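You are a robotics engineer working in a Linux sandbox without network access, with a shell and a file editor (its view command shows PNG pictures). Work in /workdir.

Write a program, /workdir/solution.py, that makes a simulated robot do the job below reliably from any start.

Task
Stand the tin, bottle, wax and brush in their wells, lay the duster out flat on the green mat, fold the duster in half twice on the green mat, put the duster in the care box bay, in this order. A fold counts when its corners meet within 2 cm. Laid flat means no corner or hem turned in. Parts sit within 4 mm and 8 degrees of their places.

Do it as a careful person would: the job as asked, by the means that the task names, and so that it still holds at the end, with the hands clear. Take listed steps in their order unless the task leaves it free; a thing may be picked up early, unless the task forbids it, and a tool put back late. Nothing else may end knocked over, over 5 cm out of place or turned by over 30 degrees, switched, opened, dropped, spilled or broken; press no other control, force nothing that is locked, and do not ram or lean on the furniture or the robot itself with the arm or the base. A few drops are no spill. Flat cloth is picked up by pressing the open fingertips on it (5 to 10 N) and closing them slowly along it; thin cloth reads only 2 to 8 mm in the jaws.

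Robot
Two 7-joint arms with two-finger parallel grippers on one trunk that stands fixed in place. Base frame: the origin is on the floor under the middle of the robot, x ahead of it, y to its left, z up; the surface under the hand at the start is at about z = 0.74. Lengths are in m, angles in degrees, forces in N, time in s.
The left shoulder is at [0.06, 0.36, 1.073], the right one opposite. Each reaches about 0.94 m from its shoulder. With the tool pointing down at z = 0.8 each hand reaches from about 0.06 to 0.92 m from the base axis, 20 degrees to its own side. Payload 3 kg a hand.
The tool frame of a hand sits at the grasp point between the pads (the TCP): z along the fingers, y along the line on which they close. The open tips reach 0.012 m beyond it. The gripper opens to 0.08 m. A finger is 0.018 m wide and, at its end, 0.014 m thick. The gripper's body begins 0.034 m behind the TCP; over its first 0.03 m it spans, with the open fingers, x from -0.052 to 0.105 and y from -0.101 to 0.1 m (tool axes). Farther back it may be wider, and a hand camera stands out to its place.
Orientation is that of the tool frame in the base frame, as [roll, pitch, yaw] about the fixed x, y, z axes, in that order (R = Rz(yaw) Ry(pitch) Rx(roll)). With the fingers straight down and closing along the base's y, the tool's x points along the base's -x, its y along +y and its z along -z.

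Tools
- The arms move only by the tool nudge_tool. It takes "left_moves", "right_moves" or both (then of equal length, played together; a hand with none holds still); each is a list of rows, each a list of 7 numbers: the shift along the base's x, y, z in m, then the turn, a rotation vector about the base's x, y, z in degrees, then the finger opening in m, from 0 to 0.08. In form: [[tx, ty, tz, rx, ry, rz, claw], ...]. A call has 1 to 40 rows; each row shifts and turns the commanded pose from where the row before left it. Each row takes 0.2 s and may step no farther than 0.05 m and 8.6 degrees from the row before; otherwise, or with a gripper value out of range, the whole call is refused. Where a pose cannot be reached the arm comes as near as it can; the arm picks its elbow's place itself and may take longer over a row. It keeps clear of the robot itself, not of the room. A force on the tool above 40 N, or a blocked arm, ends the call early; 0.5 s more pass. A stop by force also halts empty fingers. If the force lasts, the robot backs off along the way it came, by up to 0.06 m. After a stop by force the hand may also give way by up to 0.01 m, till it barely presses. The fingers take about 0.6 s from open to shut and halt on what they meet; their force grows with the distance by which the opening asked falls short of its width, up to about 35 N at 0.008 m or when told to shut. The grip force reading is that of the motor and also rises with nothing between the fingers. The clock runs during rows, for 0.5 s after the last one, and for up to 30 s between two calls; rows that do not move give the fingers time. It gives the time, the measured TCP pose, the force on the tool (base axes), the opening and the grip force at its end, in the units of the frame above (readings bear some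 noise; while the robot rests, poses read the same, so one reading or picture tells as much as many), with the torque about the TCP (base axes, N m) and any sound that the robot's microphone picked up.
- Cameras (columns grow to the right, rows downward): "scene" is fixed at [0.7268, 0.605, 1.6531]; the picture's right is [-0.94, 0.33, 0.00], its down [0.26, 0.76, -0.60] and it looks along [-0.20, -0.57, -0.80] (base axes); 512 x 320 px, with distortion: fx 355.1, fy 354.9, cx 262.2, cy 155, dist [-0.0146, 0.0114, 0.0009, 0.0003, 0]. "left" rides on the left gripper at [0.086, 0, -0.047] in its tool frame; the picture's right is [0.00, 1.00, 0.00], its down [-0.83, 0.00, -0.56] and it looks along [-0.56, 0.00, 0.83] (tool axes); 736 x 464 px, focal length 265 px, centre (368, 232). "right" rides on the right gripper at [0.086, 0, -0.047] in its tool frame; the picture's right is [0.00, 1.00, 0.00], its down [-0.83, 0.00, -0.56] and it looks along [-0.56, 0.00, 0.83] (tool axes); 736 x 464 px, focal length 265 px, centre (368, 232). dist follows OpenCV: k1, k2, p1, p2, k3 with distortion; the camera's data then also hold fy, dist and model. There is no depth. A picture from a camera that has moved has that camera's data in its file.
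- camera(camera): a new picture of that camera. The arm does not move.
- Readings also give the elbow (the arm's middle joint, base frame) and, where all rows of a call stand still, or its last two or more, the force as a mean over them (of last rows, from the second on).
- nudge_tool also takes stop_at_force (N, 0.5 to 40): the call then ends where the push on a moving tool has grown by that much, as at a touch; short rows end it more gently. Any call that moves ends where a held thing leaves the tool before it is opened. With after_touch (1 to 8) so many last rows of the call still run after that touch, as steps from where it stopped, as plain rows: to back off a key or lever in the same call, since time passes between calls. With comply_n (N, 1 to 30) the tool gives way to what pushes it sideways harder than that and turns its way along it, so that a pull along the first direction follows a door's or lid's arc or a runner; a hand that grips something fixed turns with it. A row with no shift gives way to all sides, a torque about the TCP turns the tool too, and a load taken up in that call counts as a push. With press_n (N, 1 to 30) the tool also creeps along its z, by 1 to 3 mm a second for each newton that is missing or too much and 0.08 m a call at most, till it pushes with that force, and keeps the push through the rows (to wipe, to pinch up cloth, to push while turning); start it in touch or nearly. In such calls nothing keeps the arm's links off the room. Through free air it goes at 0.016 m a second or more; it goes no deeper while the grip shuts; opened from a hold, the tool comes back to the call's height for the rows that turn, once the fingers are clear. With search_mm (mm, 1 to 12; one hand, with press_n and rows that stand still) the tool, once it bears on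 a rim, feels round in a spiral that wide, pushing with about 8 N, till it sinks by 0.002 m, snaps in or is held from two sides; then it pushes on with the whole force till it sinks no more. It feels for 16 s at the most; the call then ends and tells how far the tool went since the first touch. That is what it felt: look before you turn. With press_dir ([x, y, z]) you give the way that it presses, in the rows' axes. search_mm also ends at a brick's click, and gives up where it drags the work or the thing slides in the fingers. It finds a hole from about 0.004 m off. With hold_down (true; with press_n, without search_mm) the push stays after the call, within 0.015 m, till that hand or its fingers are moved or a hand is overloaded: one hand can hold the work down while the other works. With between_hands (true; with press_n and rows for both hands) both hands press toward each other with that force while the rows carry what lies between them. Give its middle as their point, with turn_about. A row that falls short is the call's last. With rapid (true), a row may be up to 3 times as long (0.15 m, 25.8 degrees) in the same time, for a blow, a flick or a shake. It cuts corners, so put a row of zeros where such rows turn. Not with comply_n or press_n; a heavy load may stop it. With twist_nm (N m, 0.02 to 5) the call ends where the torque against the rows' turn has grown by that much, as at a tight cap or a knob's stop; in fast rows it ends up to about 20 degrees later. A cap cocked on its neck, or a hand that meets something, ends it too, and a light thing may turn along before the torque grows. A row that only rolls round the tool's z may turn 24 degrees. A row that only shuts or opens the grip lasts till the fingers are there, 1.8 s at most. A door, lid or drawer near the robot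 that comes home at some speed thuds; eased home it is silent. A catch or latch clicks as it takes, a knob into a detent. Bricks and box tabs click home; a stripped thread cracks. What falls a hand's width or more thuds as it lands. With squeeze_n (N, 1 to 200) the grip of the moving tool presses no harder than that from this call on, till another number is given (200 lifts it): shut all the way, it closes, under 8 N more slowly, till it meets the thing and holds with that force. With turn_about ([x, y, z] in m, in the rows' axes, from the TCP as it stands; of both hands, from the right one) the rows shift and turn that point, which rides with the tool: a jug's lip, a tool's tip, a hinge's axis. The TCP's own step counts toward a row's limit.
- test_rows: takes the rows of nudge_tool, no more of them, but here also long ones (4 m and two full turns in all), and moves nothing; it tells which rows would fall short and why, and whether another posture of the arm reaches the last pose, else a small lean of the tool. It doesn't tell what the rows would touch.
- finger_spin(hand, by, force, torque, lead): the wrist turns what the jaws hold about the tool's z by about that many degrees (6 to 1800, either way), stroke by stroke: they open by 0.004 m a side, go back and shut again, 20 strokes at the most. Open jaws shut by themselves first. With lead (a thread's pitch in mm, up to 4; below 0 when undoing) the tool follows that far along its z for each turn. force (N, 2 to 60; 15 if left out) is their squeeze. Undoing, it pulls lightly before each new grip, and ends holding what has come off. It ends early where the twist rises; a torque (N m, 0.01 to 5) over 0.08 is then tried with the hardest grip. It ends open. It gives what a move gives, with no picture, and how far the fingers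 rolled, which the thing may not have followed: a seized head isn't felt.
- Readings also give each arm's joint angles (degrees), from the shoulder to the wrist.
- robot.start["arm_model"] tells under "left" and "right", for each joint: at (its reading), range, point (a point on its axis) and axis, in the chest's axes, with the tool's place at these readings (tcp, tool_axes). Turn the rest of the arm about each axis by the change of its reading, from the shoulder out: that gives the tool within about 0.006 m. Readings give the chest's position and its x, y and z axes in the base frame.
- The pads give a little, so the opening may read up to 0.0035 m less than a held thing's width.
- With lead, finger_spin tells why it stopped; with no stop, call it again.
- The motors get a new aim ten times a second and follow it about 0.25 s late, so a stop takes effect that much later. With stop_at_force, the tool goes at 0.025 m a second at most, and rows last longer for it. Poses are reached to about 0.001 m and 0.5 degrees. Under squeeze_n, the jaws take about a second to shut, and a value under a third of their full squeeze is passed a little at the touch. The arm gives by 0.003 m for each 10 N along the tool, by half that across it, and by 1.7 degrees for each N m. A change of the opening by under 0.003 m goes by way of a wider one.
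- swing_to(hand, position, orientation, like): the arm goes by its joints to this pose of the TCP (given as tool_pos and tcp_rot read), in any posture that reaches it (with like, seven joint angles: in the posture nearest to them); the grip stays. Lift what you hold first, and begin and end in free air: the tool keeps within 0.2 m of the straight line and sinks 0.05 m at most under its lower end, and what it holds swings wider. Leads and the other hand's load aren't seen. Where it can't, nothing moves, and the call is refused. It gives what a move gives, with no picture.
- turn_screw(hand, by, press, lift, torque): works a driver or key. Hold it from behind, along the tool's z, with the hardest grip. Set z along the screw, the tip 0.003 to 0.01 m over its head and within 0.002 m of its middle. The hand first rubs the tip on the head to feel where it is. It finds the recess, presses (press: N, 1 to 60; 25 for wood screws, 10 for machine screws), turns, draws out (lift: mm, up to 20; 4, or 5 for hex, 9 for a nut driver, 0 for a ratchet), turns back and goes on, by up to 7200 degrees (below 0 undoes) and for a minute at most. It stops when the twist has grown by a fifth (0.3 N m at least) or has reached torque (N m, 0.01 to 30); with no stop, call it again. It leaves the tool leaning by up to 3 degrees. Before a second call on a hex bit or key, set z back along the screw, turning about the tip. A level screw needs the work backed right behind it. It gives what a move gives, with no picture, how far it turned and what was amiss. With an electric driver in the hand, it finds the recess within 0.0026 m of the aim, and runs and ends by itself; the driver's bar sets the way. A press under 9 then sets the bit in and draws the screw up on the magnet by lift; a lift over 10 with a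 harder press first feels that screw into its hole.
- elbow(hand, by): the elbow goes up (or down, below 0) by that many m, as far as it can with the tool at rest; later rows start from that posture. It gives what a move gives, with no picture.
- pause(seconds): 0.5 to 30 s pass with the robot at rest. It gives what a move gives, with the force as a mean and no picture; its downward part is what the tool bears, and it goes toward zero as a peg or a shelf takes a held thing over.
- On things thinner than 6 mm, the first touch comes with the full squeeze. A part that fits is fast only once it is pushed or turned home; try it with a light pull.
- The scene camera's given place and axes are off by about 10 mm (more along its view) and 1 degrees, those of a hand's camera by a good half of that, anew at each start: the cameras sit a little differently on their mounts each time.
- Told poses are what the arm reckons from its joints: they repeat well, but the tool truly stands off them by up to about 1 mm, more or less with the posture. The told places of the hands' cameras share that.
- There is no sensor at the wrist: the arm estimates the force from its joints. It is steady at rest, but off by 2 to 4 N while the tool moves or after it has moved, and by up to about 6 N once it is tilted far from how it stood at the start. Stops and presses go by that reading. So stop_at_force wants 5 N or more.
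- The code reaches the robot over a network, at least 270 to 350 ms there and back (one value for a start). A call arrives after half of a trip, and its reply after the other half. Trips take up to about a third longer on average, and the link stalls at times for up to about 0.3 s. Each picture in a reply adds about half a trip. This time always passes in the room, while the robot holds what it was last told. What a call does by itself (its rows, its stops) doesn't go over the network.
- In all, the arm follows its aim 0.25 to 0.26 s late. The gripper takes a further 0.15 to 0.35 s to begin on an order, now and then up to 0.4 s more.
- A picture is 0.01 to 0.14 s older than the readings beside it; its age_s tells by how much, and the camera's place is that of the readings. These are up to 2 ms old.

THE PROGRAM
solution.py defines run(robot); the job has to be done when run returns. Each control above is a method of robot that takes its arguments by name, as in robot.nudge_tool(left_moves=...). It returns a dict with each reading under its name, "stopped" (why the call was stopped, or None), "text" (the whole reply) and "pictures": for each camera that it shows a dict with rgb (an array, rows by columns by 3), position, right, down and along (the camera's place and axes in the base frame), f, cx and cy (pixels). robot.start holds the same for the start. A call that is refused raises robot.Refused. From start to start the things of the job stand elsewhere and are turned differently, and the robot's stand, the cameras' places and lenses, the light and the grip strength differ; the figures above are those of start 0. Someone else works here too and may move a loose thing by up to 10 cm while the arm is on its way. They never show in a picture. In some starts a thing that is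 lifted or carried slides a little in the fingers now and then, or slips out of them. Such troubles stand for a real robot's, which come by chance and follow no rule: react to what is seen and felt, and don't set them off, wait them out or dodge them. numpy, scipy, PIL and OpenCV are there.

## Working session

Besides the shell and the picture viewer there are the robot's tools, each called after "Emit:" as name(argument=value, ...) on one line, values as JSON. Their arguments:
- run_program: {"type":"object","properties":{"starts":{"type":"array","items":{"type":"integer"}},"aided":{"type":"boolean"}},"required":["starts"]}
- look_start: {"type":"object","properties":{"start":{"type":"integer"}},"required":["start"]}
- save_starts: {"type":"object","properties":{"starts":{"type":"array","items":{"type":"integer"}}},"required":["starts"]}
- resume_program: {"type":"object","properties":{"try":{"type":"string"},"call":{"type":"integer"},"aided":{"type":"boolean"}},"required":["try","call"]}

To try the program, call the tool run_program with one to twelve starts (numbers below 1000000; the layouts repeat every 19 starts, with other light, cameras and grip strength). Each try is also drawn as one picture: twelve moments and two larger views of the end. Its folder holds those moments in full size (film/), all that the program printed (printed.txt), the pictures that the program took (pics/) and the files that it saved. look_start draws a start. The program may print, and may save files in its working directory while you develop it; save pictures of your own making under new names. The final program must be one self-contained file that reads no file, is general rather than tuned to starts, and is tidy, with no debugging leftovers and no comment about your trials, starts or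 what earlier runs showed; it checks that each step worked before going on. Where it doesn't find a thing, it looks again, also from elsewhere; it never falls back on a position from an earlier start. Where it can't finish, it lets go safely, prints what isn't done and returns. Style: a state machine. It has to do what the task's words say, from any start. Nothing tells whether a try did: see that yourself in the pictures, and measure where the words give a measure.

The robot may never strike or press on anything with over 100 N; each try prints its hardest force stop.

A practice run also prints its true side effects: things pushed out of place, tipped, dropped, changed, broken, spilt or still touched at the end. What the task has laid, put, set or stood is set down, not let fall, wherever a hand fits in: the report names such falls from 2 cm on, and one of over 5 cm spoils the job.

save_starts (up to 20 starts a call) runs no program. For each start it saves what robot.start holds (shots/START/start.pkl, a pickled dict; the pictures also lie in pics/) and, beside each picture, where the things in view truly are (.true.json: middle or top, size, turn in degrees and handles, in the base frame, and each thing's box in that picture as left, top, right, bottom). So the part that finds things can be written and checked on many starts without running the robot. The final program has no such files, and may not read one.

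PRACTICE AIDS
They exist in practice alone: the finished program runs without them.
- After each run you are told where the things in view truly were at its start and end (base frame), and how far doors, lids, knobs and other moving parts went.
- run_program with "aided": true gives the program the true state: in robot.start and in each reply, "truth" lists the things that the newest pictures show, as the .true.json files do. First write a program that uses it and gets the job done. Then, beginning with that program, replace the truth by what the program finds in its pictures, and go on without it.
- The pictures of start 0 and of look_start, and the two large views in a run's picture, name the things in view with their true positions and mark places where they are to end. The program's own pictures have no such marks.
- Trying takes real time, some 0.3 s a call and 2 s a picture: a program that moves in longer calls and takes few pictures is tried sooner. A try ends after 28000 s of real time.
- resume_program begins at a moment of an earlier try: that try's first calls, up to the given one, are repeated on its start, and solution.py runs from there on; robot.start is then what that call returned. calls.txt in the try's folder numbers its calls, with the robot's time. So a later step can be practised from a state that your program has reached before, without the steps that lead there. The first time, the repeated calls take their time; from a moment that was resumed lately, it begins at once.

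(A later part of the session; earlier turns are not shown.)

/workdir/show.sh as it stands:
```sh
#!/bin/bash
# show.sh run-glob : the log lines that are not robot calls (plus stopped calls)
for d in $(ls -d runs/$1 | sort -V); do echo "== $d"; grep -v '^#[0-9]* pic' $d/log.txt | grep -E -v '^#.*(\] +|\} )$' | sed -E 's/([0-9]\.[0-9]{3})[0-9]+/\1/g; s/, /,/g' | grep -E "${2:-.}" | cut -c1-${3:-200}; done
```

Emit:
run_program(starts=[3,7,8,9,11,15,17], aided=true)

```text
start 3: the program ran to its end; ended at 241 s after 88 calls; force stops 1, the hardest at 40 N; side effects: none; picture: runs/020_start3/film.png
truly, at the start (base frame, m): dubbin tin middle [0.465, 0.283, 0.754], turned -109.0 degrees; oil bottle middle [0.442, 0.139, 0.779], turned 144.0 degrees; wax block middle [0.477, 0.006, 0.757], turned 159.0 degrees; horsehair brush middle [0.498, -0.071, 0.757], turned -122.0 degrees; duster middle [0.62, -0.273, 0.759], its own corners [[0.615, -0.166, 0.741], [0.624, -0.263, 0.741], [0.706, -0.378, 0.741], [0.566, -0.225, 0.741]], 20% lying open; green mat top [0.628, -0.23, 0.74], turned -90.0 degrees; care box bay top [0.641, 0.095, 0.746], turned -90.0 degrees; wooden care box middle [0.678, 0.095, 0.753], turned -90.0 degrees; order box lid flap middle [0.648, 0.438, 0.741], turned to 0.0 degrees (shut 90.0, open 0.0); pocket panel middle [0.718, -0.545, 0.759], turned -90.0 degrees; order box lid middle [0.648, 0.541, 0.741], turned to 0.0 degrees (shut 90.0, open 0.0); order box right lid wing middle [0.539, 0.538, 0.741], turned to 0.0 degrees (shut 90.0, open 0.0); flap panel middle [0.808, -0.545, 0.759], turned -90.0 degrees; order box left lid wing middle [0.757, 0.538, 0.741], turned to 0.0 degrees (shut 90.0, open 0.0); ring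 tab middle [0.913, -0.467, 0.759], turned -90.0 degrees
truly, at the end (base frame, m): dubbin tin middle [0.465, 0.283, 0.754], turned -109.0 degrees; oil bottle middle [0.442, 0.139, 0.779], turned 144.0 degrees; wax block middle [0.477, 0.006, 0.757], turned 159.0 degrees; horsehair brush middle [0.498, -0.071, 0.757], turned -122.0 degrees; duster middle [0.558, -0.268, 0.749], its own corners [[0.544, -0.471, 0.748], [0.56, -0.246, 0.741], [0.608, -0.094, 0.759], [0.606, -0.226, 0.755]], 34% lying open; green mat top [0.628, -0.23, 0.74], turned -90.0 degrees; care box bay top [0.641, 0.095, 0.746], turned -90.0 degrees; order box right lid wing middle [0.539, 0.538, 0.741], turned to 0.0 degrees (shut 90.0, open 0.0); order box right back ear middle [0.53, 0.65, 0.741], turned to 0.0 degrees (shut 90.0, open 0.0); order box right side middle [0.53, 0.761, 0.741], turned to 0.0 degrees (shut 90.0, open 0.0); order box lid middle [0.648, 0.541, 0.741], turned to 0.0 degrees (shut 90.0, open 0.0); order box back wall middle [0.648, 0.649, 0.741], turned to -0.0 degrees (shut 90.0, open 0.0); order box lid flap middle [0.648, 0.438, 0.741], turned to 0.0 degrees (shut 90.0, open 0.0); order box middle [0.648, 0.761, 0.741], turned 180.0 degrees; pocket panel middle [0.718, -0.545, 0.759], turned -90.0 degrees; order box right front ear middle [0.53, 0.873, 0.741], turned to -0.0 degrees (shut 90.0, open 0.0)
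truly, parts that move: order box lid flap turns from 90 (shut) to 0 (open) degrees: 0 at the start, 0 to 0 on the way, 0 at the end; order box lid turns from 90 (shut) to 0 (open) degrees: 0 at the start, 0 to 0 on the way, 0 at the end; order box right lid wing turns from 90 (shut) to 0 (open) degrees: 0 at the start, 0 to 0 on the way, 0 at the end; order box left lid wing turns from 90 (shut) to 0 (open) degrees: 0 at the start, 0 to 0 on the way, 0 at the end; order box right back ear turns from 90 (shut) to 0 (open) degrees: 0 at the start, 0 to 0 on the way, 0 at the end; order box right side turns from 90 (shut) to 0 (open) degrees: 0 at the start, 0 to 0 on the way, 0 at the end; order box back wall turns from 90 (shut) to 0 (open) degrees: -0 at the start, -0 to -0 on the way, -0 at the end; order box right front ear turns from 90 (shut) to 0 (open) degrees: -0 at the start, -0 to -0 on the way, -0 at the end
Setback: the way for the duster is out of reach
Setback: stopped in row 5 (right hand): the force on the tool passed its limit at 40 N (the readings are from after the stop); the commanded pose is now the measured one
Setback: the way for the duster is out of reach
Setback: the way for the duster is out of reach
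Not done: the duster has 0 of its 2 folds and is not stowed in the bay

start 7: the program ran to its end; ended at 250 s after 88 calls; force stops 2, the hardest at 40 N; side effects: none; picture: runs/020_start7/film.png
truly, at the start (base frame, m): dubbin tin middle [0.538, 0.155, 0.754], turned -83.0 degrees; oil bottle middle [0.626, 0.274, 0.779], turned -161.0 degrees; wax block middle [0.545, 0.091, 0.757], turned -13.0 degrees; horsehair brush middle [0.506, 0.237, 0.757], turned 115.0 degrees; duster middle [0.71, -0.206, 0.761], its own corners [[0.635, -0.095, 0.744], [0.692, -0.233, 0.741], [0.85, -0.225, 0.741], [0.631, -0.231, 0.754]], 22% lying open; green mat top [0.678, -0.23, 0.74], turned -90.0 degrees; care box bay top [0.691, 0.095, 0.746], turned -90.0 degrees; wooden care box middle [0.728, 0.095, 0.753], turned -90.0 degrees; order box lid flap middle [0.698, 0.437, 0.741], turned to 0.0 degrees (shut 90.0, open 0.0); order box right lid wing middle [0.589, 0.538, 0.741], turned to 0.0 degrees (shut 90.0, open 0.0); order box lid middle [0.698, 0.541, 0.741], turned to 0.0 degrees (shut 90.0, open 0.0); pocket panel middle [0.768, -0.545, 0.759], turned -90.0 degrees; order box left lid wing middle [0.807, 0.537, 0.741], turned to 0.0 degrees (shut 90.0, open 0.0)
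truly, at the end (base frame, m): dubbin tin middle [0.538, 0.155, 0.754], turned -83.0 degrees; oil bottle middle [0.626, 0.274, 0.779], turned -161.0 degrees; wax block middle [0.545, 0.091, 0.757], turned -13.0 degrees; horsehair brush middle [0.506, 0.237, 0.757], turned 115.0 degrees; duster middle [0.567, -0.28, 0.754], its own corners [[0.579, -0.472, 0.742], [0.516, -0.252, 0.741], [0.555, -0.097, 0.741], [0.539, -0.231, 0.741]], 30% lying open; green mat top [0.678, -0.23, 0.74], turned -90.0 degrees; care box bay top [0.691, 0.095, 0.746], turned -90.0 degrees; order box right back ear middle [0.58, 0.65, 0.741], turned to 0.0 degrees (shut 90.0, open 0.0); order box right lid wing middle [0.589, 0.538, 0.741], turned to 0.0 degrees (shut 90.0, open 0.0); order box right side middle [0.58, 0.761, 0.741], turned to 0.0 degrees (shut 90.0, open 0.0); order box lid middle [0.698, 0.541, 0.741], turned to 0.0 degrees (shut 90.0, open 0.0); order box back wall middle [0.698, 0.649, 0.741], turned to -0.0 degrees (shut 90.0, open 0.0); order box lid flap middle [0.698, 0.437, 0.741], turned to 0.0 degrees (shut 90.0, open 0.0); order box right front ear middle [0.58, 0.873, 0.741], turned to -0.0 degrees (shut 90.0, open 0.0); order box middle [0.698, 0.761, 0.741], turned 180.0 degrees
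truly, parts that move: order box lid flap turns from 90 (shut) to 0 (open) degrees: 0 at the start, 0 to 0 on the way, 0 at the end; order box right lid wing turns from 90 (shut) to 0 (open) degrees: 0 at the start, 0 to 0 on the way, 0 at the end; order box lid turns from 90 (shut) to 0 (open) degrees: 0 at the start, 0 to 0 on the way, 0 at the end; order box left lid wing turns from 90 (shut) to 0 (open) degrees: 0 at the start, 0 to 0 on the way, 0 at the end; order box right back ear turns from 90 (shut) to 0 (open) degrees: 0 at the start, 0 to 0 on the way, 0 at the end; order box right side turns from 90 (shut) to 0 (open) degrees: 0 at the start, 0 to 0 on the way, 0 at the end; order box back wall turns from 90 (shut) to 0 (open) degrees: -0 at the start, -0 to -0 on the way, -0 at the end; order box right front ear turns from 90 (shut) to 0 (open) degrees: -0 at the start, -0 to -0 on the way, -0 at the end
Setback: stopped in row 4 (right hand): the force on the tool passed its limit at 40 N (the readings are from after the stop); the commanded pose is now the measured one
Setback: stopped in row 5 (right hand): the force on the tool passed its limit at 40 N (the readings are from after the stop); the commanded pose is now the measured one
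Setback: the way for the duster is out of reach
Setback: the way for the duster is out of reach
Not done: the duster has 0 of its 2 folds and is not stowed in the bay

start 8: the program ran to its end; ended at 227 s after 79 calls; force stops 2, the hardest at 40 N; side effects: care cloth is still touched; picture: runs/020_start8/film.png
truly, at the start (base frame, m): dubbin tin middle [0.371, 0.16, 0.754], turned -75.0 degrees; oil bottle middle [0.418, 0.233, 0.779], turned -56.0 degrees; wax block middle [0.428, 0.323, 0.757], turned 18.0 degrees; horsehair brush middle [0.427, 0.025, 0.757], turned 47.0 degrees; duster middle [0.543, -0.191, 0.764], its own corners [[0.525, -0.079, 0.741], [0.509, -0.202, 0.741], [0.632, -0.244, 0.743], [0.49, -0.17, 0.755]], 17% lying open; green mat top [0.578, -0.18, 0.74], turned -90.0 degrees; care box bay top [0.591, 0.145, 0.746], turned -90.0 degrees; wooden care box middle [0.628, 0.145, 0.753], turned -90.0 degrees; order box lid flap middle [0.598, 0.487, 0.741], turned to 0.0 degrees (shut 90.0, open 0.0); order box right lid wing middle [0.489, 0.588, 0.741], turned to 0.0 degrees (shut 90.0, open 0.0); order box lid middle [0.598, 0.591, 0.741], turned to 0.0 degrees (shut 90.0, open 0.0); order box left lid wing middle [0.707, 0.588, 0.741], turned to 0.0 degrees (shut 90.0, open 0.0)
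truly, at the end (base frame, m): dubbin tin middle [0.371, 0.16, 0.754], turned -75.0 degrees; oil bottle middle [0.418, 0.233, 0.779], turned -56.0 degrees; wax block middle [0.428, 0.323, 0.757], turned 18.0 degrees; horsehair brush middle [0.427, 0.025, 0.757], turned 47.0 degrees; duster middle [0.554, -0.253, 0.747], its own corners [[0.535, -0.375, 0.742], [0.47, -0.265, 0.743], [0.624, -0.076, 0.75], [0.54, -0.208, 0.741]], 43% lying open; green mat top [0.578, -0.18, 0.74], turned -90.0 degrees; care box bay top [0.591, 0.145, 0.746], turned -90.0 degrees; wooden care box middle [0.628, 0.145, 0.753], turned -90.0 degrees; order box right lid wing middle [0.489, 0.588, 0.741], turned to 0.0 degrees (shut 90.0, open 0.0); order box lid middle [0.598, 0.591, 0.741], turned to 0.0 degrees (shut 90.0, open 0.0); order box lid flap middle [0.598, 0.487, 0.741], turned to 0.0 degrees (shut 90.0, open 0.0); order box left lid wing middle [0.707, 0.588, 0.741], turned to 0.0 degrees (shut 90.0, open 0.0); panel rest middle [0.773, -0.495, 0.748], turned -90.0 degrees
truly, parts that move: order box lid flap turns from 90 (shut) to 0 (open) degrees: 0 at the start, 0 to 0 on the way, 0 at the end; order box right lid wing turns from 90 (shut) to 0 (open) degrees: 0 at the start, 0 to 0 on the way, 0 at the end; order box lid turns from 90 (shut) to 0 (open) degrees: 0 at the start, 0 to 0 on the way, 0 at the end; order box left lid wing turns from 90 (shut) to 0 (open) degrees: 0 at the start, 0 to 0 on the way, 0 at the end; order box back wall turns from 90 (shut) to 0 (open) degrees: -0 at the start, -0 to -0 on the way, -0 at the end; order box left back ear turns from 90 (shut) to 0 (open) degrees: 0 at the start, 0 to 0 on the way, 0 at the end
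Setback: stopped in row 5 (right hand): the force on the tool passed its limit at 40 N (the readings are from after the stop); the commanded pose is now the measured one
Setback: the way for the duster is out of reach
Setback: stopped in row 7 (right hand): the force on the tool passed its limit at 40 N (the readings are from after the stop); the commanded pose is now the measured one
Setback: the way for the duster is out of reach
Setback: the way for the duster is out of reach

start 9: the program ran to its end; ended at 294 s after 105 calls; force stops 1, the hardest at 40 N; side effects: none; picture: runs/020_start9/film.png
truly, at the start (base frame, m): dubbin tin middle [0.49, 0.147, 0.754], turned -65.0 degrees; oil bottle middle [0.472, 0.238, 0.779], turned -149.0 degrees; wax block middle [0.578, 0.203, 0.757], turned 14.0 degrees; horsehair brush middle [0.536, -0.051, 0.757], turned -78.0 degrees; duster middle [0.676, -0.336, 0.756], its own corners [[0.683, -0.201, 0.745], [0.684, -0.308, 0.741], [0.772, -0.44, 0.741], [0.565, -0.34, 0.741]], 33% lying open; green mat top [0.678, -0.28, 0.74], turned -90.0 degrees; care box bay top [0.691, 0.045, 0.746], turned -90.0 degrees; order box lid flap middle [0.698, 0.387, 0.741], turned to 0.0 degrees (shut 90.0, open 0.0); wooden care box middle [0.728, 0.045, 0.753], turned -90.0 degrees; order box right lid wing middle [0.589, 0.488, 0.741], turned to 0.0 degrees (shut 90.0, open 0.0); order box lid middle [0.698, 0.491, 0.741], turned to 0.0 degrees (shut 90.0, open 0.0)
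truly, at the end (base frame, m): dubbin tin middle [0.49, 0.147, 0.754], turned -65.0 degrees; oil bottle middle [0.472, 0.238, 0.779], turned -149.0 degrees; wax block middle [0.578, 0.203, 0.757], turned 14.0 degrees; horsehair brush middle [0.536, -0.051, 0.757], turned -78.0 degrees; duster middle [0.575, -0.352, 0.751], its own corners [[0.602, -0.371, 0.741], [0.574, -0.496, 0.741], [0.581, -0.282, 0.756], [0.545, -0.169, 0.742]], 44% lying open; green mat top [0.678, -0.28, 0.74], turned -90.0 degrees; care box bay top [0.691, 0.045, 0.746], turned -90.0 degrees; order box right back ear middle [0.58, 0.6, 0.741], turned to 0.0 degrees (shut 90.0, open 0.0); order box right lid wing middle [0.589, 0.488, 0.741], turned to 0.0 degrees (shut 90.0, open 0.0); order box right side middle [0.58, 0.711, 0.741], turned to 0.0 degrees (shut 90.0, open 0.0); order box back wall middle [0.698, 0.599, 0.741], turned to -0.0 degrees (shut 90.0, open 0.0); order box right front ear middle [0.58, 0.823, 0.741], turned to -0.0 degrees (shut 90.0, open 0.0); order box lid middle [0.698, 0.491, 0.741], turned to 0.0 degrees (shut 90.0, open 0.0); order box middle [0.698, 0.711, 0.741], turned 180.0 degrees
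truly, parts that move: order box lid flap turns from 90 (shut) to 0 (open) degrees: 0 at the start, 0 to 0 on the way, 0 at the end; order box right lid wing turns from 90 (shut) to 0 (open) degrees: 0 at the start, 0 to 0 on the way, 0 at the end; order box lid turns from 90 (shut) to 0 (open) degrees: 0 at the start, 0 to 0 on the way, 0 at the end; order box right back ear turns from 90 (shut) to 0 (open) degrees: 0 at the start, 0 to 0 on the way, 0 at the end; order box right side turns from 90 (shut) to 0 (open) degrees: 0 at the start, 0 to 0 on the way, 0 at the end; order box back wall turns from 90 (shut) to 0 (open) degrees: -0 at the start, -0 to -0 on the way, -0 at the end; order box right front ear turns from 90 (shut) to 0 (open) degrees: -0 at the start, -0 to -0 on the way, -0 at the end
Setback: stopped in row 8 (right hand): the force on the tool passed its limit at 40 N (the readings are from after the stop); the commanded pose is now the measured one
Setback: stopped in row 4 (right hand): the held thing left the tool; the commanded pose is now the measured one
Not done: the duster has 0 of its 2 folds and is not stowed in the bay

start 11: the program ran to its end; ended at 268 s after 89 calls; force stops 1, the hardest at 40 N; side effects: none; picture: runs/020_start11/film.png
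truly, at the start (base frame, m): dubbin tin middle [0.524, 0.153, 0.754], turned 169.0 degrees; oil bottle middle [0.675, 0.319, 0.779], turned 73.0 degrees; wax block middle [0.489, 0.269, 0.757], turned 35.0 degrees; horsehair brush middle [0.498, 0.059, 0.757], turned -84.0 degrees; duster middle [0.719, -0.186, 0.758], its own corners [[0.664, -0.093, 0.741], [0.699, -0.185, 0.741], [0.818, -0.221, 0.745], [0.644, -0.239, 0.741]], 24% lying open; green mat top [0.678, -0.18, 0.74], turned -90.0 degrees; care box bay top [0.691, 0.145, 0.746], turned -90.0 degrees; wooden care box middle [0.728, 0.145, 0.753], turned -90.0 degrees; pocket panel middle [0.768, -0.495, 0.759], turned -90.0 degrees; flap panel middle [0.858, -0.495, 0.759], turned -90.0 degrees
truly, at the end (base frame, m): dubbin tin middle [0.524, 0.153, 0.754], turned 169.0 degrees; oil bottle middle [0.675, 0.319, 0.779], turned 73.0 degrees; wax block middle [0.489, 0.269, 0.757], turned 35.0 degrees; horsehair brush middle [0.498, 0.059, 0.757], turned -84.0 degrees; duster middle [0.586, -0.231, 0.752], its own corners [[0.497, -0.169, 0.741], [0.651, -0.077, 0.766], [0.507, -0.202, 0.742], [0.579, -0.415, 0.741]], 39% lying open; green mat top [0.678, -0.18, 0.74], turned -90.0 degrees; care box bay top [0.691, 0.145, 0.746], turned -90.0 degrees; order box right lid wing middle [0.589, 0.588, 0.741], turned to 0.0 degrees (shut 90.0, open 0.0); order box right back ear middle [0.58, 0.7, 0.741], turned to 0.0 degrees (shut 90.0, open 0.0); order box right side middle [0.58, 0.811, 0.741], turned to 0.0 degrees (shut 90.0, open 0.0); order box lid middle [0.698, 0.591, 0.741], turned to 0.0 degrees (shut 90.0, open 0.0); order box lid flap middle [0.698, 0.488, 0.741], turned to 0.0 degrees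 (shut 90.0, open 0.0); order box back wall middle [0.698, 0.699, 0.741], turned to -0.0 degrees (shut 90.0, open 0.0)
truly, parts that move: order box right lid wing turns from 90 (shut) to 0 (open) degrees: 0 at the start, 0 to 0 on the way, 0 at the end; order box right back ear turns from 90 (shut) to 0 (open) degrees: 0 at the start, 0 to 0 on the way, 0 at the end; order box right side turns from 90 (shut) to 0 (open) degrees: 0 at the start, 0 to 0 on the way, 0 at the end; order box lid turns from 90 (shut) to 0 (open) degrees: 0 at the start, 0 to 0 on the way, 0 at the end; order box lid flap turns from 90 (shut) to 0 (open) degrees: 0 at the start, 0 to 0 on the way, 0 at the end; order box back wall turns from 90 (shut) to 0 (open) degrees: -0 at the start, -0 to -0 on the way, -0 at the end
Setback: stopped in row 9 (right hand): the force on the tool passed its limit at 40 N (the readings are from after the stop); the commanded pose is now the measured one
Setback: the way for the duster is out of reach
Setback: the way for the duster is out of reach
Setback: the way for the duster is out of reach
Not done: the duster has 0 of its 2 folds and is not stowed in the bay

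start 15: the program ran to its end; ended at 176 s after 58 calls; force stops 2, the hardest at 40 N; side effects: care cloth is still touched; picture: runs/020_start15/film.png
truly, at the start (base frame, m): dubbin tin middle [0.496, 0.192, 0.754], turned 23.0 degrees; oil bottle middle [0.675, 0.307, 0.779], turned -80.0 degrees; wax block middle [0.533, 0.022, 0.757], turned -173.0 degrees; horsehair brush middle [0.49, 0.097, 0.757], turned 180.0 degrees; duster middle [0.653, -0.2, 0.759], its own corners [[0.592, -0.102, 0.741], [0.637, -0.202, 0.741], [0.78, -0.248, 0.754], [0.589, -0.199, 0.741]], 25% lying open; green mat top [0.678, -0.18, 0.74], turned -90.0 degrees; care box bay top [0.691, 0.145, 0.746], turned -90.0 degrees; wooden care box middle [0.728, 0.145, 0.753], turned -90.0 degrees
truly, at the end (base frame, m): dubbin tin middle [0.496, 0.192, 0.754], turned 23.0 degrees; oil bottle middle [0.675, 0.307, 0.779], turned -80.0 degrees; wax block middle [0.533, 0.022, 0.757], turned -173.0 degrees; horsehair brush middle [0.49, 0.097, 0.757], turned 180.0 degrees; duster middle [0.656, -0.188, 0.754], its own corners [[0.631, -0.073, 0.74], [0.635, -0.196, 0.741], [0.782, -0.25, 0.745], [0.581, -0.204, 0.741]], 26% lying open; green mat top [0.678, -0.18, 0.74], turned -90.0 degrees; care box bay top [0.691, 0.145, 0.746], turned -90.0 degrees; wooden care box middle [0.728, 0.145, 0.753], turned -90.0 degrees; order box right lid wing middle [0.589, 0.588, 0.741], turned to 0.0 degrees (shut 90.0, open 0.0); order box right back ear middle [0.58, 0.7, 0.741], turned to 0.0 degrees (shut 90.0, open 0.0); order box right side middle [0.58, 0.811, 0.741], turned to 0.0 degrees (shut 90.0, open 0.0); order box lid middle [0.698, 0.591, 0.741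], turned to 0.0 degrees (shut 90.0, open 0.0); order box lid flap middle [0.698, 0.487, 0.741], turned to 0.0 degrees (shut 90.0, open 0.0); order box back wall middle [0.698, 0.699, 0.741], turned to -0.0 degrees (shut 90.0, open 0.0); pocket panel middle [0.768, -0.495, 0.759], turned -90.0 degrees
truly, parts that move: order box right lid wing turns from 90 (shut) to 0 (open) degrees: 0 at the start, 0 to 0 on the way, 0 at the end; order box right back ear turns from 90 (shut) to 0 (open) degrees: 0 at the start, 0 to 0 on the way, 0 at the end; order box right side turns from 90 (shut) to 0 (open) degrees: 0 at the start, 0 to 0 on the way, 0 at the end; order box lid turns from 90 (shut) to 0 (open) degrees: 0 at the start, 0 to 0 on the way, 0 at the end; order box lid flap turns from 90 (shut) to 0 (open) degrees: 0 at the start, 0 to 0 on the way, 0 at the end; order box back wall turns from 90 (shut) to 0 (open) degrees: -0 at the start, -0 to -0 on the way, -0 at the end
Setback: stopped in row 5 (right hand): the force on the tool passed its limit at 40 N (the readings are from after the stop); the commanded pose is now the measured one
Setback: the way for the duster is out of reach
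Setback: the way for the duster is out of reach
Setback: stopped in row 7 (right hand): the force on the tool passed its limit at 40 N (the readings are from after the stop); the commanded pose is now the measured one
Setback: the way for the duster is out of reach

start 17: the program ran to its end; ended at 362 s after 129 calls; force stops 0; side effects: none; picture: runs/020_start17/film.png
truly, at the start (base frame, m): dubbin tin middle [0.528, 0.32, 0.754], turned 103.0 degrees; oil bottle middle [0.617, 0.354, 0.779], turned 83.0 degrees; wax block middle [0.529, 0.245, 0.757], turned 122.0 degrees; horsehair brush middle [0.485, 0.165, 0.757], turned -151.0 degrees; duster middle [0.687, -0.172, 0.762], its own corners [[0.655, -0.062, 0.746], [0.669, -0.184, 0.741], [0.786, -0.202, 0.747], [0.617, -0.143, 0.741]], 19% lying open; green mat top [0.678, -0.13, 0.74], turned -90.0 degrees; care box bay top [0.691, 0.195, 0.746], turned -90.0 degrees; wooden care box middle [0.728, 0.195, 0.753], turned -90.0 degrees; order box lid flap middle [0.698, 0.537, 0.741], turned to 0.0 degrees (shut 90.0, open 0.0); order box right lid wing middle [0.589, 0.638, 0.741], turned to 0.0 degrees (shut 90.0, open 0.0)
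truly, at the end (base frame, m): dubbin tin middle [0.528, 0.32, 0.754], turned 103.0 degrees; oil bottle middle [0.617, 0.354, 0.779], turned 83.0 degrees; wax block middle [0.529, 0.245, 0.757], turned 122.0 degrees; horsehair brush middle [0.485, 0.165, 0.757], turned -151.0 degrees; duster middle [0.702, 0.206, 0.755], its own corners [[0.784, 0.238, 0.752], [0.78, 0.223, 0.753], [0.789, 0.253, 0.752], [0.775, 0.273, 0.748]], 26% lying open; green mat top [0.678, -0.13, 0.74], turned -90.0 degrees; care box bay top [0.691, 0.195, 0.746], turned -90.0 degrees; order box right lid wing middle [0.589, 0.638, 0.741], turned to 0.0 degrees (shut 90.0, open 0.0); order box right back ear middle [0.58, 0.75, 0.741], turned to 0.0 degrees (shut 90.0, open 0.0); order box lid flap middle [0.698, 0.537, 0.741], turned to 0.0 degrees (shut 90.0, open 0.0); order box lid middle [0.698, 0.641, 0.741], turned to 0.0 degrees (shut 90.0, open 0.0); order box back wall middle [0.698, 0.749, 0.741], turned to -0.0 degrees (shut 90.0, open 0.0)
truly, parts that move: order box lid flap turns from 90 (shut) to 0 (open) degrees: 0 at the start, 0 to 0 on the way, 0 at the end; order box right lid wing turns from 90 (shut) to 0 (open) degrees: 0 at the start, 0 to 0 on the way, 0 at the end; order box right back ear turns from 90 (shut) to 0 (open) degrees: 0 at the start, 0 to 0 on the way, 0 at the end; order box lid turns from 90 (shut) to 0 (open) degrees: 0 at the start, 0 to 0 on the way, 0 at the end; order box right side turns from 90 (shut) to 0 (open) degrees: 0 at the start, 0 to 0 on the way, 0 at the end; order box back wall turns from 90 (shut) to 0 (open) degrees: -0 at the start, -0 to -0 on the way, -0 at the end
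Setback: stopped in row 3 (left hand): the held thing left the tool; the commanded pose is now the measured one
Not done: the duster has 0 of its 2 folds and is not stowed in the bay
```

```bash
cd /workdir; ./show.sh '020_*' 'ACT|SETB|sides|slide' 150
```

```text
== runs/020_start3
sides 0 [-114.379,-198.270,-63.224,-202.373] 0.199
ACT corner
sides 0 [-1.774,-205.357,-42.527,-168.090] 0.282
ACT corner
sides 0 [114.257,-44.316,-107.789,-194.313] 0.354
ACT corner
sides 0 [-15.600,-214.703,99.435,-147.301] 0.340
ACT corner
SETBACK the way for the duster is out of reach
sides 0 [-8.774,-196.005,48.923,-163.097] 0.327
ACT corner
SETBACK stopped in row 5 (right hand): the force on the tool passed its limit at 40 N (the readings are from after the stop); the commanded pose is no
sides 0 [-13.086,-207.423,68.832,-171.268] 0.326
ACT corner
SETBACK the way for the duster is out of reach
sides 0 [-28.535,-204.289,54.639,-159.981] 0.321
ACT corner
SETBACK the way for the duster is out of reach
sides 0 [21.696,-205.099,42.824,-196.508] 0.320
== runs/020_start7
sides 0 [-153.782,-120.617,-178.961,-66.229] 0.21
ACT corner
SETBACK stopped in row 4 (right hand): the force on the tool passed its limit at 40 N (the readings are from after the stop); the commanded pose is no
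sides 0 [-145.076,-125.574,-201.877,-24.910] 0.219
ACT corner
sides 0 [97.551,-67.637,-142.136,-180.333] 0.293
ACT corner
SETBACK stopped in row 5 (right hand): the force on the tool passed its limit at 40 N (the readings are from after the stop); the commanded pose is no
sides 0 [101.293,-51.206,-159.770,-179.974] 0.294
ACT corner
sides 0 [-125.163,-123.253,51.875,-107.679] 0.431
ACT corner
SETBACK the way for the duster is out of reach
sides 0 [-109.845,-161.290,49.109,-87.216] 0.429
ACT corner
SETBACK the way for the duster is out of reach
sides 0 [-104.017,-161.487,49.947,-85.698] 0.436
ACT corner
sides 0 [60.948,-228.326,26.272,-184.048] 0.284
== runs/020_start8
sides 0 [-126.871,-204.137,-101.855,-191.220] 0.173
ACT corner
SETBACK stopped in row 5 (right hand): the force on the tool passed its limit at 40 N (the readings are from after the stop); the commanded pose is no
sides 0 [-119.024,-205.318,-97.308,-190.777] 0.175
ACT corner
sides 0 [23.057,-199.335,-19.724,-159.582] 0.334
ACT corner
SETBACK the way for the duster is out of reach
sides 0 [9.523,-195.628,-12.599,-162.062] 0.325
ACT corner
SETBACK stopped in row 7 (right hand): the force on the tool passed its limit at 40 N (the readings are from after the stop); the commanded pose is no
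sides 0 [3.64,-195.985,-18.614,-162.953] 0.319
ACT corner
sides 0 [-142.195,48.919,-166.646,-7.670] 0.442
ACT corner
SETBACK the way for the duster is out of reach
sides 0 [-141.412,35.177,-163.620,8.546] 0.438
ACT corner
SETBACK the way for the duster is out of reach
== runs/020_start9
sides 0 [-143.838,-152.76,-45.805,-90.864] 0.324
ACT corner
sides 0 [-248.339,121.270,122.0,-130.617] 0.521
ACT kite
SETBACK stopped in row 8 (right hand): the force on the tool passed its limit at 40 N (the readings are from after the stop); the commanded pose is no
sides 0 [-53.886,-62.693,99.592,-131.240] 0.529
ACT kite
sides 0 [-4.113,-0.827,139.540,-263.498] 0.575
ACT hem
SETBACK stopped in row 4 (right hand): the held thing left the tool; the commanded pose is now the measured one
sides 0 [-55.274,-4.481,25.331,-238.247] 0.494
ACT corner
sides 0 [-74.082,-115.834,-32.968,-148.396] 0.400
ACT corner
sides 0 [-165.210,-164.034,-37.946,-146.187] 0.280
ACT corner
sides 0 [39.603,-113.209,-51.510,-158.092] 0.436
== runs/020_start11
sides 0 [-88.052,-154.482,-105.791,-138.681] 0.249
ACT corner
sides 0 [90.261,-171.777,-58.036,-114.055] 0.380
ACT corner
SETBACK stopped in row 9 (right hand): the force on the tool passed its limit at 40 N (the readings are from after the stop); the commanded pose is no
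sides 0 [89.597,-164.518,-70.356,-117.047] 0.380
ACT corner
sides 0 [74.901,-92.843,-115.483,-131.733] 0.388
ACT corner
SETBACK the way for the duster is out of reach
sides 0 [66.212,-107.187,-90.572,-135.632] 0.383
ACT corner
sides 0 [-30.645,-195.423,47.581,-105.160] 0.384
ACT corner
SETBACK the way for the duster is out of reach
sides 0 [-114.438,-62.413,77.367,-154.795] 0.384
ACT corner
SETBACK the way for the duster is out of reach
sides 0 [-101.854,-68.748,64.027,-151.974] 0.381
== runs/020_start15
sides 0 [-176.101,-62.608,-165.723,-60.422] 0.256
ACT corner
SETBACK stopped in row 5 (right hand): the force on the tool passed its limit at 40 N (the readings are from after the stop); the commanded pose is no
sides 0 [-168.233,-88.833,-166.500,-40.669] 0.267
ACT corner
SETBACK the way for the duster is out of reach
sides 0 [-175.247,-70.666,-173.375,-44.039] 0.267
ACT corner
SETBACK the way for the duster is out of reach
sides 0 [-165.975,-87.952,-169.591,-33.51] 0.277
ACT corner
SETBACK stopped in row 7 (right hand): the force on the tool passed its limit at 40 N (the readings are from after the stop); the commanded pose is no
sides 0 [-146.800,-106.082,-170.280,-17.646] 0.282
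ACT corner
SETBACK the way for the duster is out of reach
== runs/020_start17
sides 0 [-164.544,-132.111,-171.668,-118.184] 0.190
ACT corner
sides 0 [-9.756,-173.020,-14.285,-185.951] 0.325
ACT corner
sides 0 [-33.301,-89.347,106.998,-127.747] 0.523
ACT kite
SETBACK stopped in row 3 (left hand): the held thing left the tool; the commanded pose is now the measured one
sides 0 [-96.544,-140.915,7.032,-79.669] 0.451
ACT hem
sides 0 [1.456,-5.422,-14.489,-0.160] 0.956
ACT hem
sides 0 [0.391,-0.920,-6.658,-6.625] 0.976
ACT fold1
slide left [-14.572,1.504,0.0] 1.107 2.4
slide right [-10.927,0.032,0.0] 0.427 1.7
sides 1 [7.004,-0.521,-6.186,-2.686] 0.990
ACT fold2
slide right [0.802,-12.545,0.0] 0.695 4.4
sides 2 [1.626,12.296,-0.005,-4.184] 1.025
ACT stow
```

```bash
cd /workdir; grep -n -B8 -A6 'force on the tool' runs/020_start15/log.txt | cut -c1-330 | head -70
```

```text
27-   TRUE 0.25 [[0.592, -0.102, 0.741], [0.637, -0.202, 0.741], [0.78, -0.248, 0.754], [0.589, -0.199, 0.741]] top 0.795 
28-sides 0 [-176.1012, -62.6087, -165.7236, -60.4226] 0.2565
29-ACT corner
30-#15 t=49.5 r=64 right [0.6143, -0.1063, 0.8306] rot [179.9, 0.2, 140.9] F [-0.1, -0.4, 0.1] w 0.0799 q [20, 31, 5, 114, -5, 35, 67]  
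31-#16 pic 022_right.png
32-correction [1.1983, -12.6759, 0.0] 1.5459 15.08
33-shift right [-5.4039, -6.3405, 0.0]
34-#17 t=51.9 r=70 right [0.609, -0.1127, 0.7559] rot [179.9, 0.2, 140.9] F [1.4, -0.6, 1.3] w 0.0451 q [20, 39, 4, 113, -5, 27, 67]  
35:#18 t=54.4 r=80 right [0.6102, -0.1117, 0.7526] rot [-180.0, 0.0, 140.9] F [1.0, -1.0, 1.0] w 0.0292 q [20, 40, 4, 113, -5, 28, 67] {'press_n': 8} stopped in row 5 (right hand): the force on the tool passed its limit at 40 N (the readings are from after the stop); the commanded pose is now the measured one
36:SETBACK stopped in row 5 (right hand): the force on the tool passed its limit at 40 N (the readings are from after the stop); the commanded pose is now the measured one
37-#19 t=56.5 r=87 right [0.61, -0.1117, 0.7526] rot [-180.0, 0.0, 140.9] F [1.4, 0.6, -0.4] w 0.0248 q [20, 40, 4, 113, -5, 27, 67]  
38-#20 t=58.1 r=94 right [0.6101, -0.112, 0.8328] rot [180.0, 0.0, 141.0] F [0.9, -1.6, -0.8] w 0.0248 q [20, 30, 5, 116, -4, 35, 66]  
39-#21 pic 028_right.png
40-   TRUE 0.26 [[0.583, -0.1, 0.745], [0.636, -0.201, 0.741], [0.78, -0.249, 0.754], [0.589, -0.199, 0.741]] top 0.798 
41-#22 t=60.4 r=97 right [0.6095, -0.1123, 0.9023] rot [-180.0, 0.0, 140.9] F [0.5, 1.0, -1.0] w 0.0248 q [19, 22, 5, 116, -3, 43, 65]  
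42-#23 t=67.4 r=103 right [0.5531, -0.1797, 1.0718] rot [179.8, -33.8, 0.0] F [1.1, 2.2, -0.3] w 0.0794 q [12, -14, 7, 145, -30, 19, -135]  
--
85-   TRUE 0.28 [[0.606, -0.067, 0.741], [0.634, -0.198, 0.741], [0.782, -0.25, 0.747], [0.583, -0.203, 0.741]] top 0.791 
86-sides 0 [-165.9752, -87.9527, -169.5914, -33.51] 0.2772
87-ACT corner
88-#45 t=139.1 r=277 right [0.6198, -0.0811, 0.8289] rot [179.7, 0.2, 121.4] F [-0.5, 0.1, -1.6] w 0.0799 q [22, 33, 5, 110, -5, 36, 88]  
89-#46 pic 062_right.png
90-correction [0.1074, -0.5634, 0.0] 1.2656 0.6714
91-shift right [-0.0736, -0.1962, 0.0]
92-#47 t=141.5 r=282 right [0.6198, -0.0806, 0.7555] rot [179.6, 0.2, 121.4] F [-0.1, 1.2, 0.4] w 0.0451 q [21, 42, 5, 108, -7, 30, 90]  
93:#48 t=145.9 r=295 right [0.6209, -0.08, 0.7523] rot [179.9, 0.0, 121.6] F [-0.5, -0.2, -0.1] w 0.0227 q [21, 43, 5, 107, -7, 30, 90] {'press_n': 8} stopped in row 7 (right hand): the force on the tool passed its limit at 40 N (the readings are from after the stop); the commanded pose is now the measured one
94:SETBACK stopped in row 7 (right hand): the force on the tool passed its limit at 40 N (the readings are from after the stop); the commanded pose is now the measured one
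95-#49 t=148.0 r=302 right [0.6209, -0.0802, 0.7522] rot [-180.0, 0.0, 121.5] F [-0.2, 0.0, -0.6] w 0.0278 q [21, 43, 5, 107, -7, 30, 90]  
96-#50 t=150.1 r=308 right [0.6206, -0.08, 0.8327] rot [179.9, 0.2, 121.5] F [0.2, -0.3, -0.2] w 0.0248 q [21, 33, 6, 110, -6, 37, 89]  
97-#51 pic 068_right.png
98-   TRUE 0.28 [[0.606, -0.061, 0.748], [0.634, -0.198, 0.741], [0.782, -0.25, 0.747], [0.583, -0.203, 0.741]] top 0.787 
99-#52 t=152.2 r=311 right [0.6208, -0.0808, 0.9023] rot [179.9, 0.2, 121.5] F [-0.3, -0.1, -1.2] w 0.0248 q [20, 25, 6, 110, -4, 45, 88]  
100-#53 t=159.9 r=317 right [0.5517, -0.1794, 1.073] rot [179.9, -34.0, 0.0] F [1.2, 1.0, -2.4] w 0.0799 q [11, -15, 9, 145, -28, 19, -135]  
```

```bash
cd /workdir; grep -n -A28 'def pinch' src/old_h_cloth1.py; grep -n -A34 'def drag' src/old_h_cloth1.py; grep -c 'force on the tool' runs/01[1-9]*/log.txt; grep -h press_n runs/011*/log.txt | cut -c1-200 | head -40
```

```text
61:    def pinch(self, spots, bite):
62-        """Press open fingertips on the hem and close them slowly, after a last look at it."""
63-        arms = self.arms
64-        arms.park(*[h for h in HANDS if h not in spots])
65-        above = {h: Pose(at_height(spot.p, 0.83), spot.R) for h, spot in spots.items()}
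66-        arms.move(*arms.overhead(**above), *[still(h) for h in spots])
67-        for hand, spot in spots.items():
68-            close = Outline(self.bench.picture(hand), spot.p, 0.1)
69-            shift, misfit = self.outline.shift_to(close, spot.p)
70-            log('shift', hand, shift * 1000, misfit * 1000)  # DEV
71-            if norm(shift) > 0.025 or misfit > 0.006:
72-                raise Setback("the duster is not where it was")
73-            above[hand] = Pose(above[hand].p + shift, spot.R)
74-        arms.move({**above, **{h + "_jaw": bite.jaw for h in spots}},
75-                  {h: at_height(above[h].p, TOUCH_Z + 0.0015 + 0.0008 * bite.layers) for h in spots},
76-                  step=0.02)
77-        jaws = np.arange(bite.jaw - 0.006, -0.006, -0.006)
78-        arms.move({**dict.fromkeys(spots), "rows": 3},
79-                  *[{h + "_jaw": jaw for h in spots} for jaw in jaws],
80-                  {**dict.fromkeys(spots), "rows": 2}, press_n=8)
81-        log('pinched', [arms.width(h) for h in spots]); log_cloth(self.bench.robot)  # DEV
82-        if min(arms.width(h) for h in spots) < 0.0008:
83-            raise Setback("the fingers took up no cloth")
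84-
85-    def carry(self, way, bite, step=0.035):
86-        """Go through way points that map hands to a point and a yaw, leaning as needed."""
87-        arms, poses = self.arms, []
88-        for point in way:
89-            poses.append({h: self.reaching(h, *point[h]) for h in point})
122:    def drag_by_corner(self):
123-        """Hang the duster from a corner and draw it out along the front of the mat."""
124-        choices = []
125-        for corner in self.outline.corners():
126-            worth = is_square(corner) * (0.1 + min(*corner.runs, 0.1)) - abs(corner.angle - 90) / 1000
127-            worth += norm(corner.p - (self.outline.middle if self.last_held is None else self.last_held))
128-            u, v = corner.arms
129-            if is_square(corner, 25):
130-                places = [(corner.p + IN_FROM_CORNER * u, -left_of(u)), (corner.p + IN_FROM_CORNER * v, left_of(v))]
131-            else:
132-                outward = -compass(bearing(u) + corner.angle / 2)
133-                places = [(corner.p - 0.004 * outward, outward)]
134-            for p, outward in places:
135-                spot = self.edge_spot("right", p, outward, 45)
136-                if self.can_pinch("right", spot):
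137-                    choices.append((worth, spot, bearing(unit(u + v)) - tilt_and_yaw(spot.R)[1]))
138-        if not choices:
139-            raise Setback("no corner of the duster is within reach")
140-        _, spot, inward = max(choices, key=lambda choice: choice[0])
141-        self.pinch({"right": spot}, 2)
142-        yaw = tilt_and_yaw(spot.R)[1]
143-        laid = 45 + wrap(90 - inward - 45, 180)
144-        start, end = self.on_mat(-0.14, 0.26, 1.18), self.on_mat(-0.08, -0.22, LAY_Z)
145-        self.carry([{"right": (at_height(spot.p, 0.9), yaw)},
146-                    {"right": (at_height((spot.p + start) / 2, 1.19), laid)},
147-                    {"right": (start, laid)}], step=0.045)
148-        self.carry([{"right": (start + s * (end - start), laid)} for s in np.linspace(0, 1, 6)[1:]])
149-        self.let_go(["right"])
150-        self.last_held = end
151-
152-    def hem_holds(self):
153-        """Pinches at the two ends of a long stretch of hem that starts at a square corner."""
154-        for corner in filter(is_square, self.outline.corners()):
155-            for arm, run, side in zip(corner.arms, corner.runs, (1, -1)):
156-                if run > 0.22:
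runs/011_start3/log.txt:0
runs/011_start7/log.txt:0
runs/011_start8/log.txt:0
runs/011_start9/log.txt:0
runs/012_start9/log.txt:0
runs/013_start9/log.txt:0
runs/014_start9/log.txt:0
runs/015_start9/log.txt:0
runs/016_start9/log.txt:0
runs/017_start9/log.txt:0
runs/018_start9/log.txt:0
runs/019_start9/log.txt:0
#17 t=52.7 r=86 right [0.6699, -0.2166, 0.7547] rot [179.9, -0.1, 142.5] F [-0.7, -2.0, 5.9] w 0.0 q [6, 43, 7, 107, -9, 31, 57] {'press_n': 7} 
#25 t=75.1 r=133 right [0.6265, -0.1694, 0.7552] rot [-179.3, 0.3, -115.1] F [1.5, 1.8, 6.2] w 0.0107 q [10, 39, 8, 115, -11, 26, -38] {'press_n': 7} 
#35 t=107.8 r=223 right [0.447, -0.2331, 0.7548] rot [-180.0, -0.3, -66.0] F [-2.8, -0.3, 6.5] w 0.0041 q [10, 22, 4, 151, -16, 7, -83] {'press_n': 7} 
#45 t=145.9 r=327 right [0.5858, -0.3039, 0.7545] rot [-179.9, -0.2, 170.4] F [-3.2, -1.2, 6.5] w 0.0036 q [-18, 35, 21, 127, -31, 23, 38] {'press_n': 7} 
#56 t=181.8 r=452 left [0.4364, -0.244, 0.756] rot [-179.9, 0.2, 112.8] F [0.1, -0.4, 5.9] w 0.0099 q [44, 56, 17, 83, -20, 44, 2] {'press_n': 7} 
#56 t=181.8 r=452 right [0.5221, -0.4384, 0.7537] rot [-179.7, -0.3, -67.4] F [-1.5, -0.1, 6.7] w 0.0065 q [-25, 28, 11, 140, -23, 14, -105] {'press_n': 7} 
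#69 t=222.3 r=559 left [0.5078, -0.1462, 0.7542] rot [179.8, 0.1, 103.4] F [-0.2, 0.3, 7.3] w 0.0019 q [29, 52, 22, 94, -28, 40, -12] {'press_n': 7} 
#69 t=222.3 r=559 right [0.5506, -0.3296, 0.7552] rot [-179.9, -0.2, -77.0] F [-0.7, -0.7, 7.3] w 0.0048 q [-27, 33, 25, 134, -41, 21, -70] {'press_n': 7} 
#17 t=51.2 r=84 right [0.8343, -0.2364, 0.7549] rot [-180.0, -0.3, -47.9] F [0.7, -1.7, 7.2] w 0.0 q [8, 72, 3, 50, -4, 58, -122] {'press_n': 7} 
#25 t=68.5 r=118 right [0.8387, -0.2389, 0.7549] rot [-179.8, -0.1, -48.6] F [0.2, -1.0, 5.5] w 0.0 q [6, 74, 5, 47, -6, 60, -121] {'press_n': 7} 
#33 t=85.7 r=154 right [0.8415, -0.2421, 0.7549] rot [179.9, 0.1, -49.9] F [-0.5, -1.2, 8.2] w 0.0 q [6, 75, 7, 43, -8, 62, -119] {'press_n': 7} 
#17 t=53.8 r=92 right [0.5483, -0.0814, 0.7546] rot [-179.9, 0.2, -151.0] F [-0.2, -1.9, 7.9] w 0.002 q [21, 36, 7, 122, -11, 23, 9] {'press_n': 7} 
#36 t=122.7 r=212 right [0.5424, -0.102, 0.754] rot [180.0, 0.3, 150.5] F [-1.5, -2.0, 6.8] w 0.0035 q [-5, 40, 29, 122, -42, 28, 87] {'press_n': 7} 
#46 t=155.8 r=307 right [0.4949, -0.0881, 0.755] rot [-179.8, -0.3, 161.4] F [-0.9, -0.7, 7.4] w 0.0032 q [-87, -54, 124, 126, 73, 45, 5] {'press_n': 7} 
#17 t=52.4 r=69 right [0.7553, -0.4334, 0.753] rot [179.9, -0.1, -52.8] F [-2.2, -1.3, 7.5] w 0.0026 q [2, 53, -9, 87, 11, 41, -139] {'press_n': 7} 
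#28 t=89.0 r=157 left [0.5071, -0.209, 0.7539] rot [179.7, 0.0, 51.3] F [0.8, 1.0, 7.2] w 0.0026 q [42, 57, 13, 79, -16, 45, -69] {'press_n': 7} 
#28 t=89.0 r=157 right [0.5995, -0.4907, 0.754] rot [-179.6, 0.2, -72.3] F [1.8, -1.6, 6.2] w 0.0049 q [7, 37, -18, 122, 27, 24, -140] {'press_n': 7} 
#41 t=128.5 r=254 left [0.6096, -0.1026, 0.7542] rot [179.9, 0.1, 79.9] F [-0.6, 0.7, 5.2] w 0.0026 q [36, 56, 5, 81, -6, 43, -57] {'press_n': 7} 
#41 t=128.5 r=254 right [0.5633, -0.355, 0.7533] rot [-179.8, -0.2, -100.1] F [-2.2, -0.7, 7.8] w 0.0035 q [13, 30, -10, 134, 17, 17, -91] {'press_n': 7} 
#54 t=166.3 r=359 left [0.5128, -0.1263, 0.7541] rot [179.7, 0.3, 88.9] F [0.3, 0.9, 6.9] w 0.0026 q [35, 48, 13, 98, -17, 36, -34] {'press_n': 7} 
#54 t=166.3 r=359 right [0.5071, -0.3879, 0.7531] rot [-179.5, 0.3, -90.8] F [2.7, -1.4, 6.8] w 0.0099 q [2, 26, -4, 144, 11, 10, -102] {'press_n': 7} 
#64 t=197.8 r=437 right [0.7201, -0.3917, 0.7538] rot [180.0, 0.4, 178.9] F [1.1, 0.1, 6.9] w 0.002 q [3, 47, -6, 99, 8, 34, -6] {'press_n': 7} 
#73 t=230.3 r=508 right [0.7325, -0.118, 0.7548] rot [179.8, 0.1, 178.2] F [2.0, -0.5, 6.6] w 0.0032 q [22, 55, -3, 83, 3, 42, 20] {'press_n': 7} 
```

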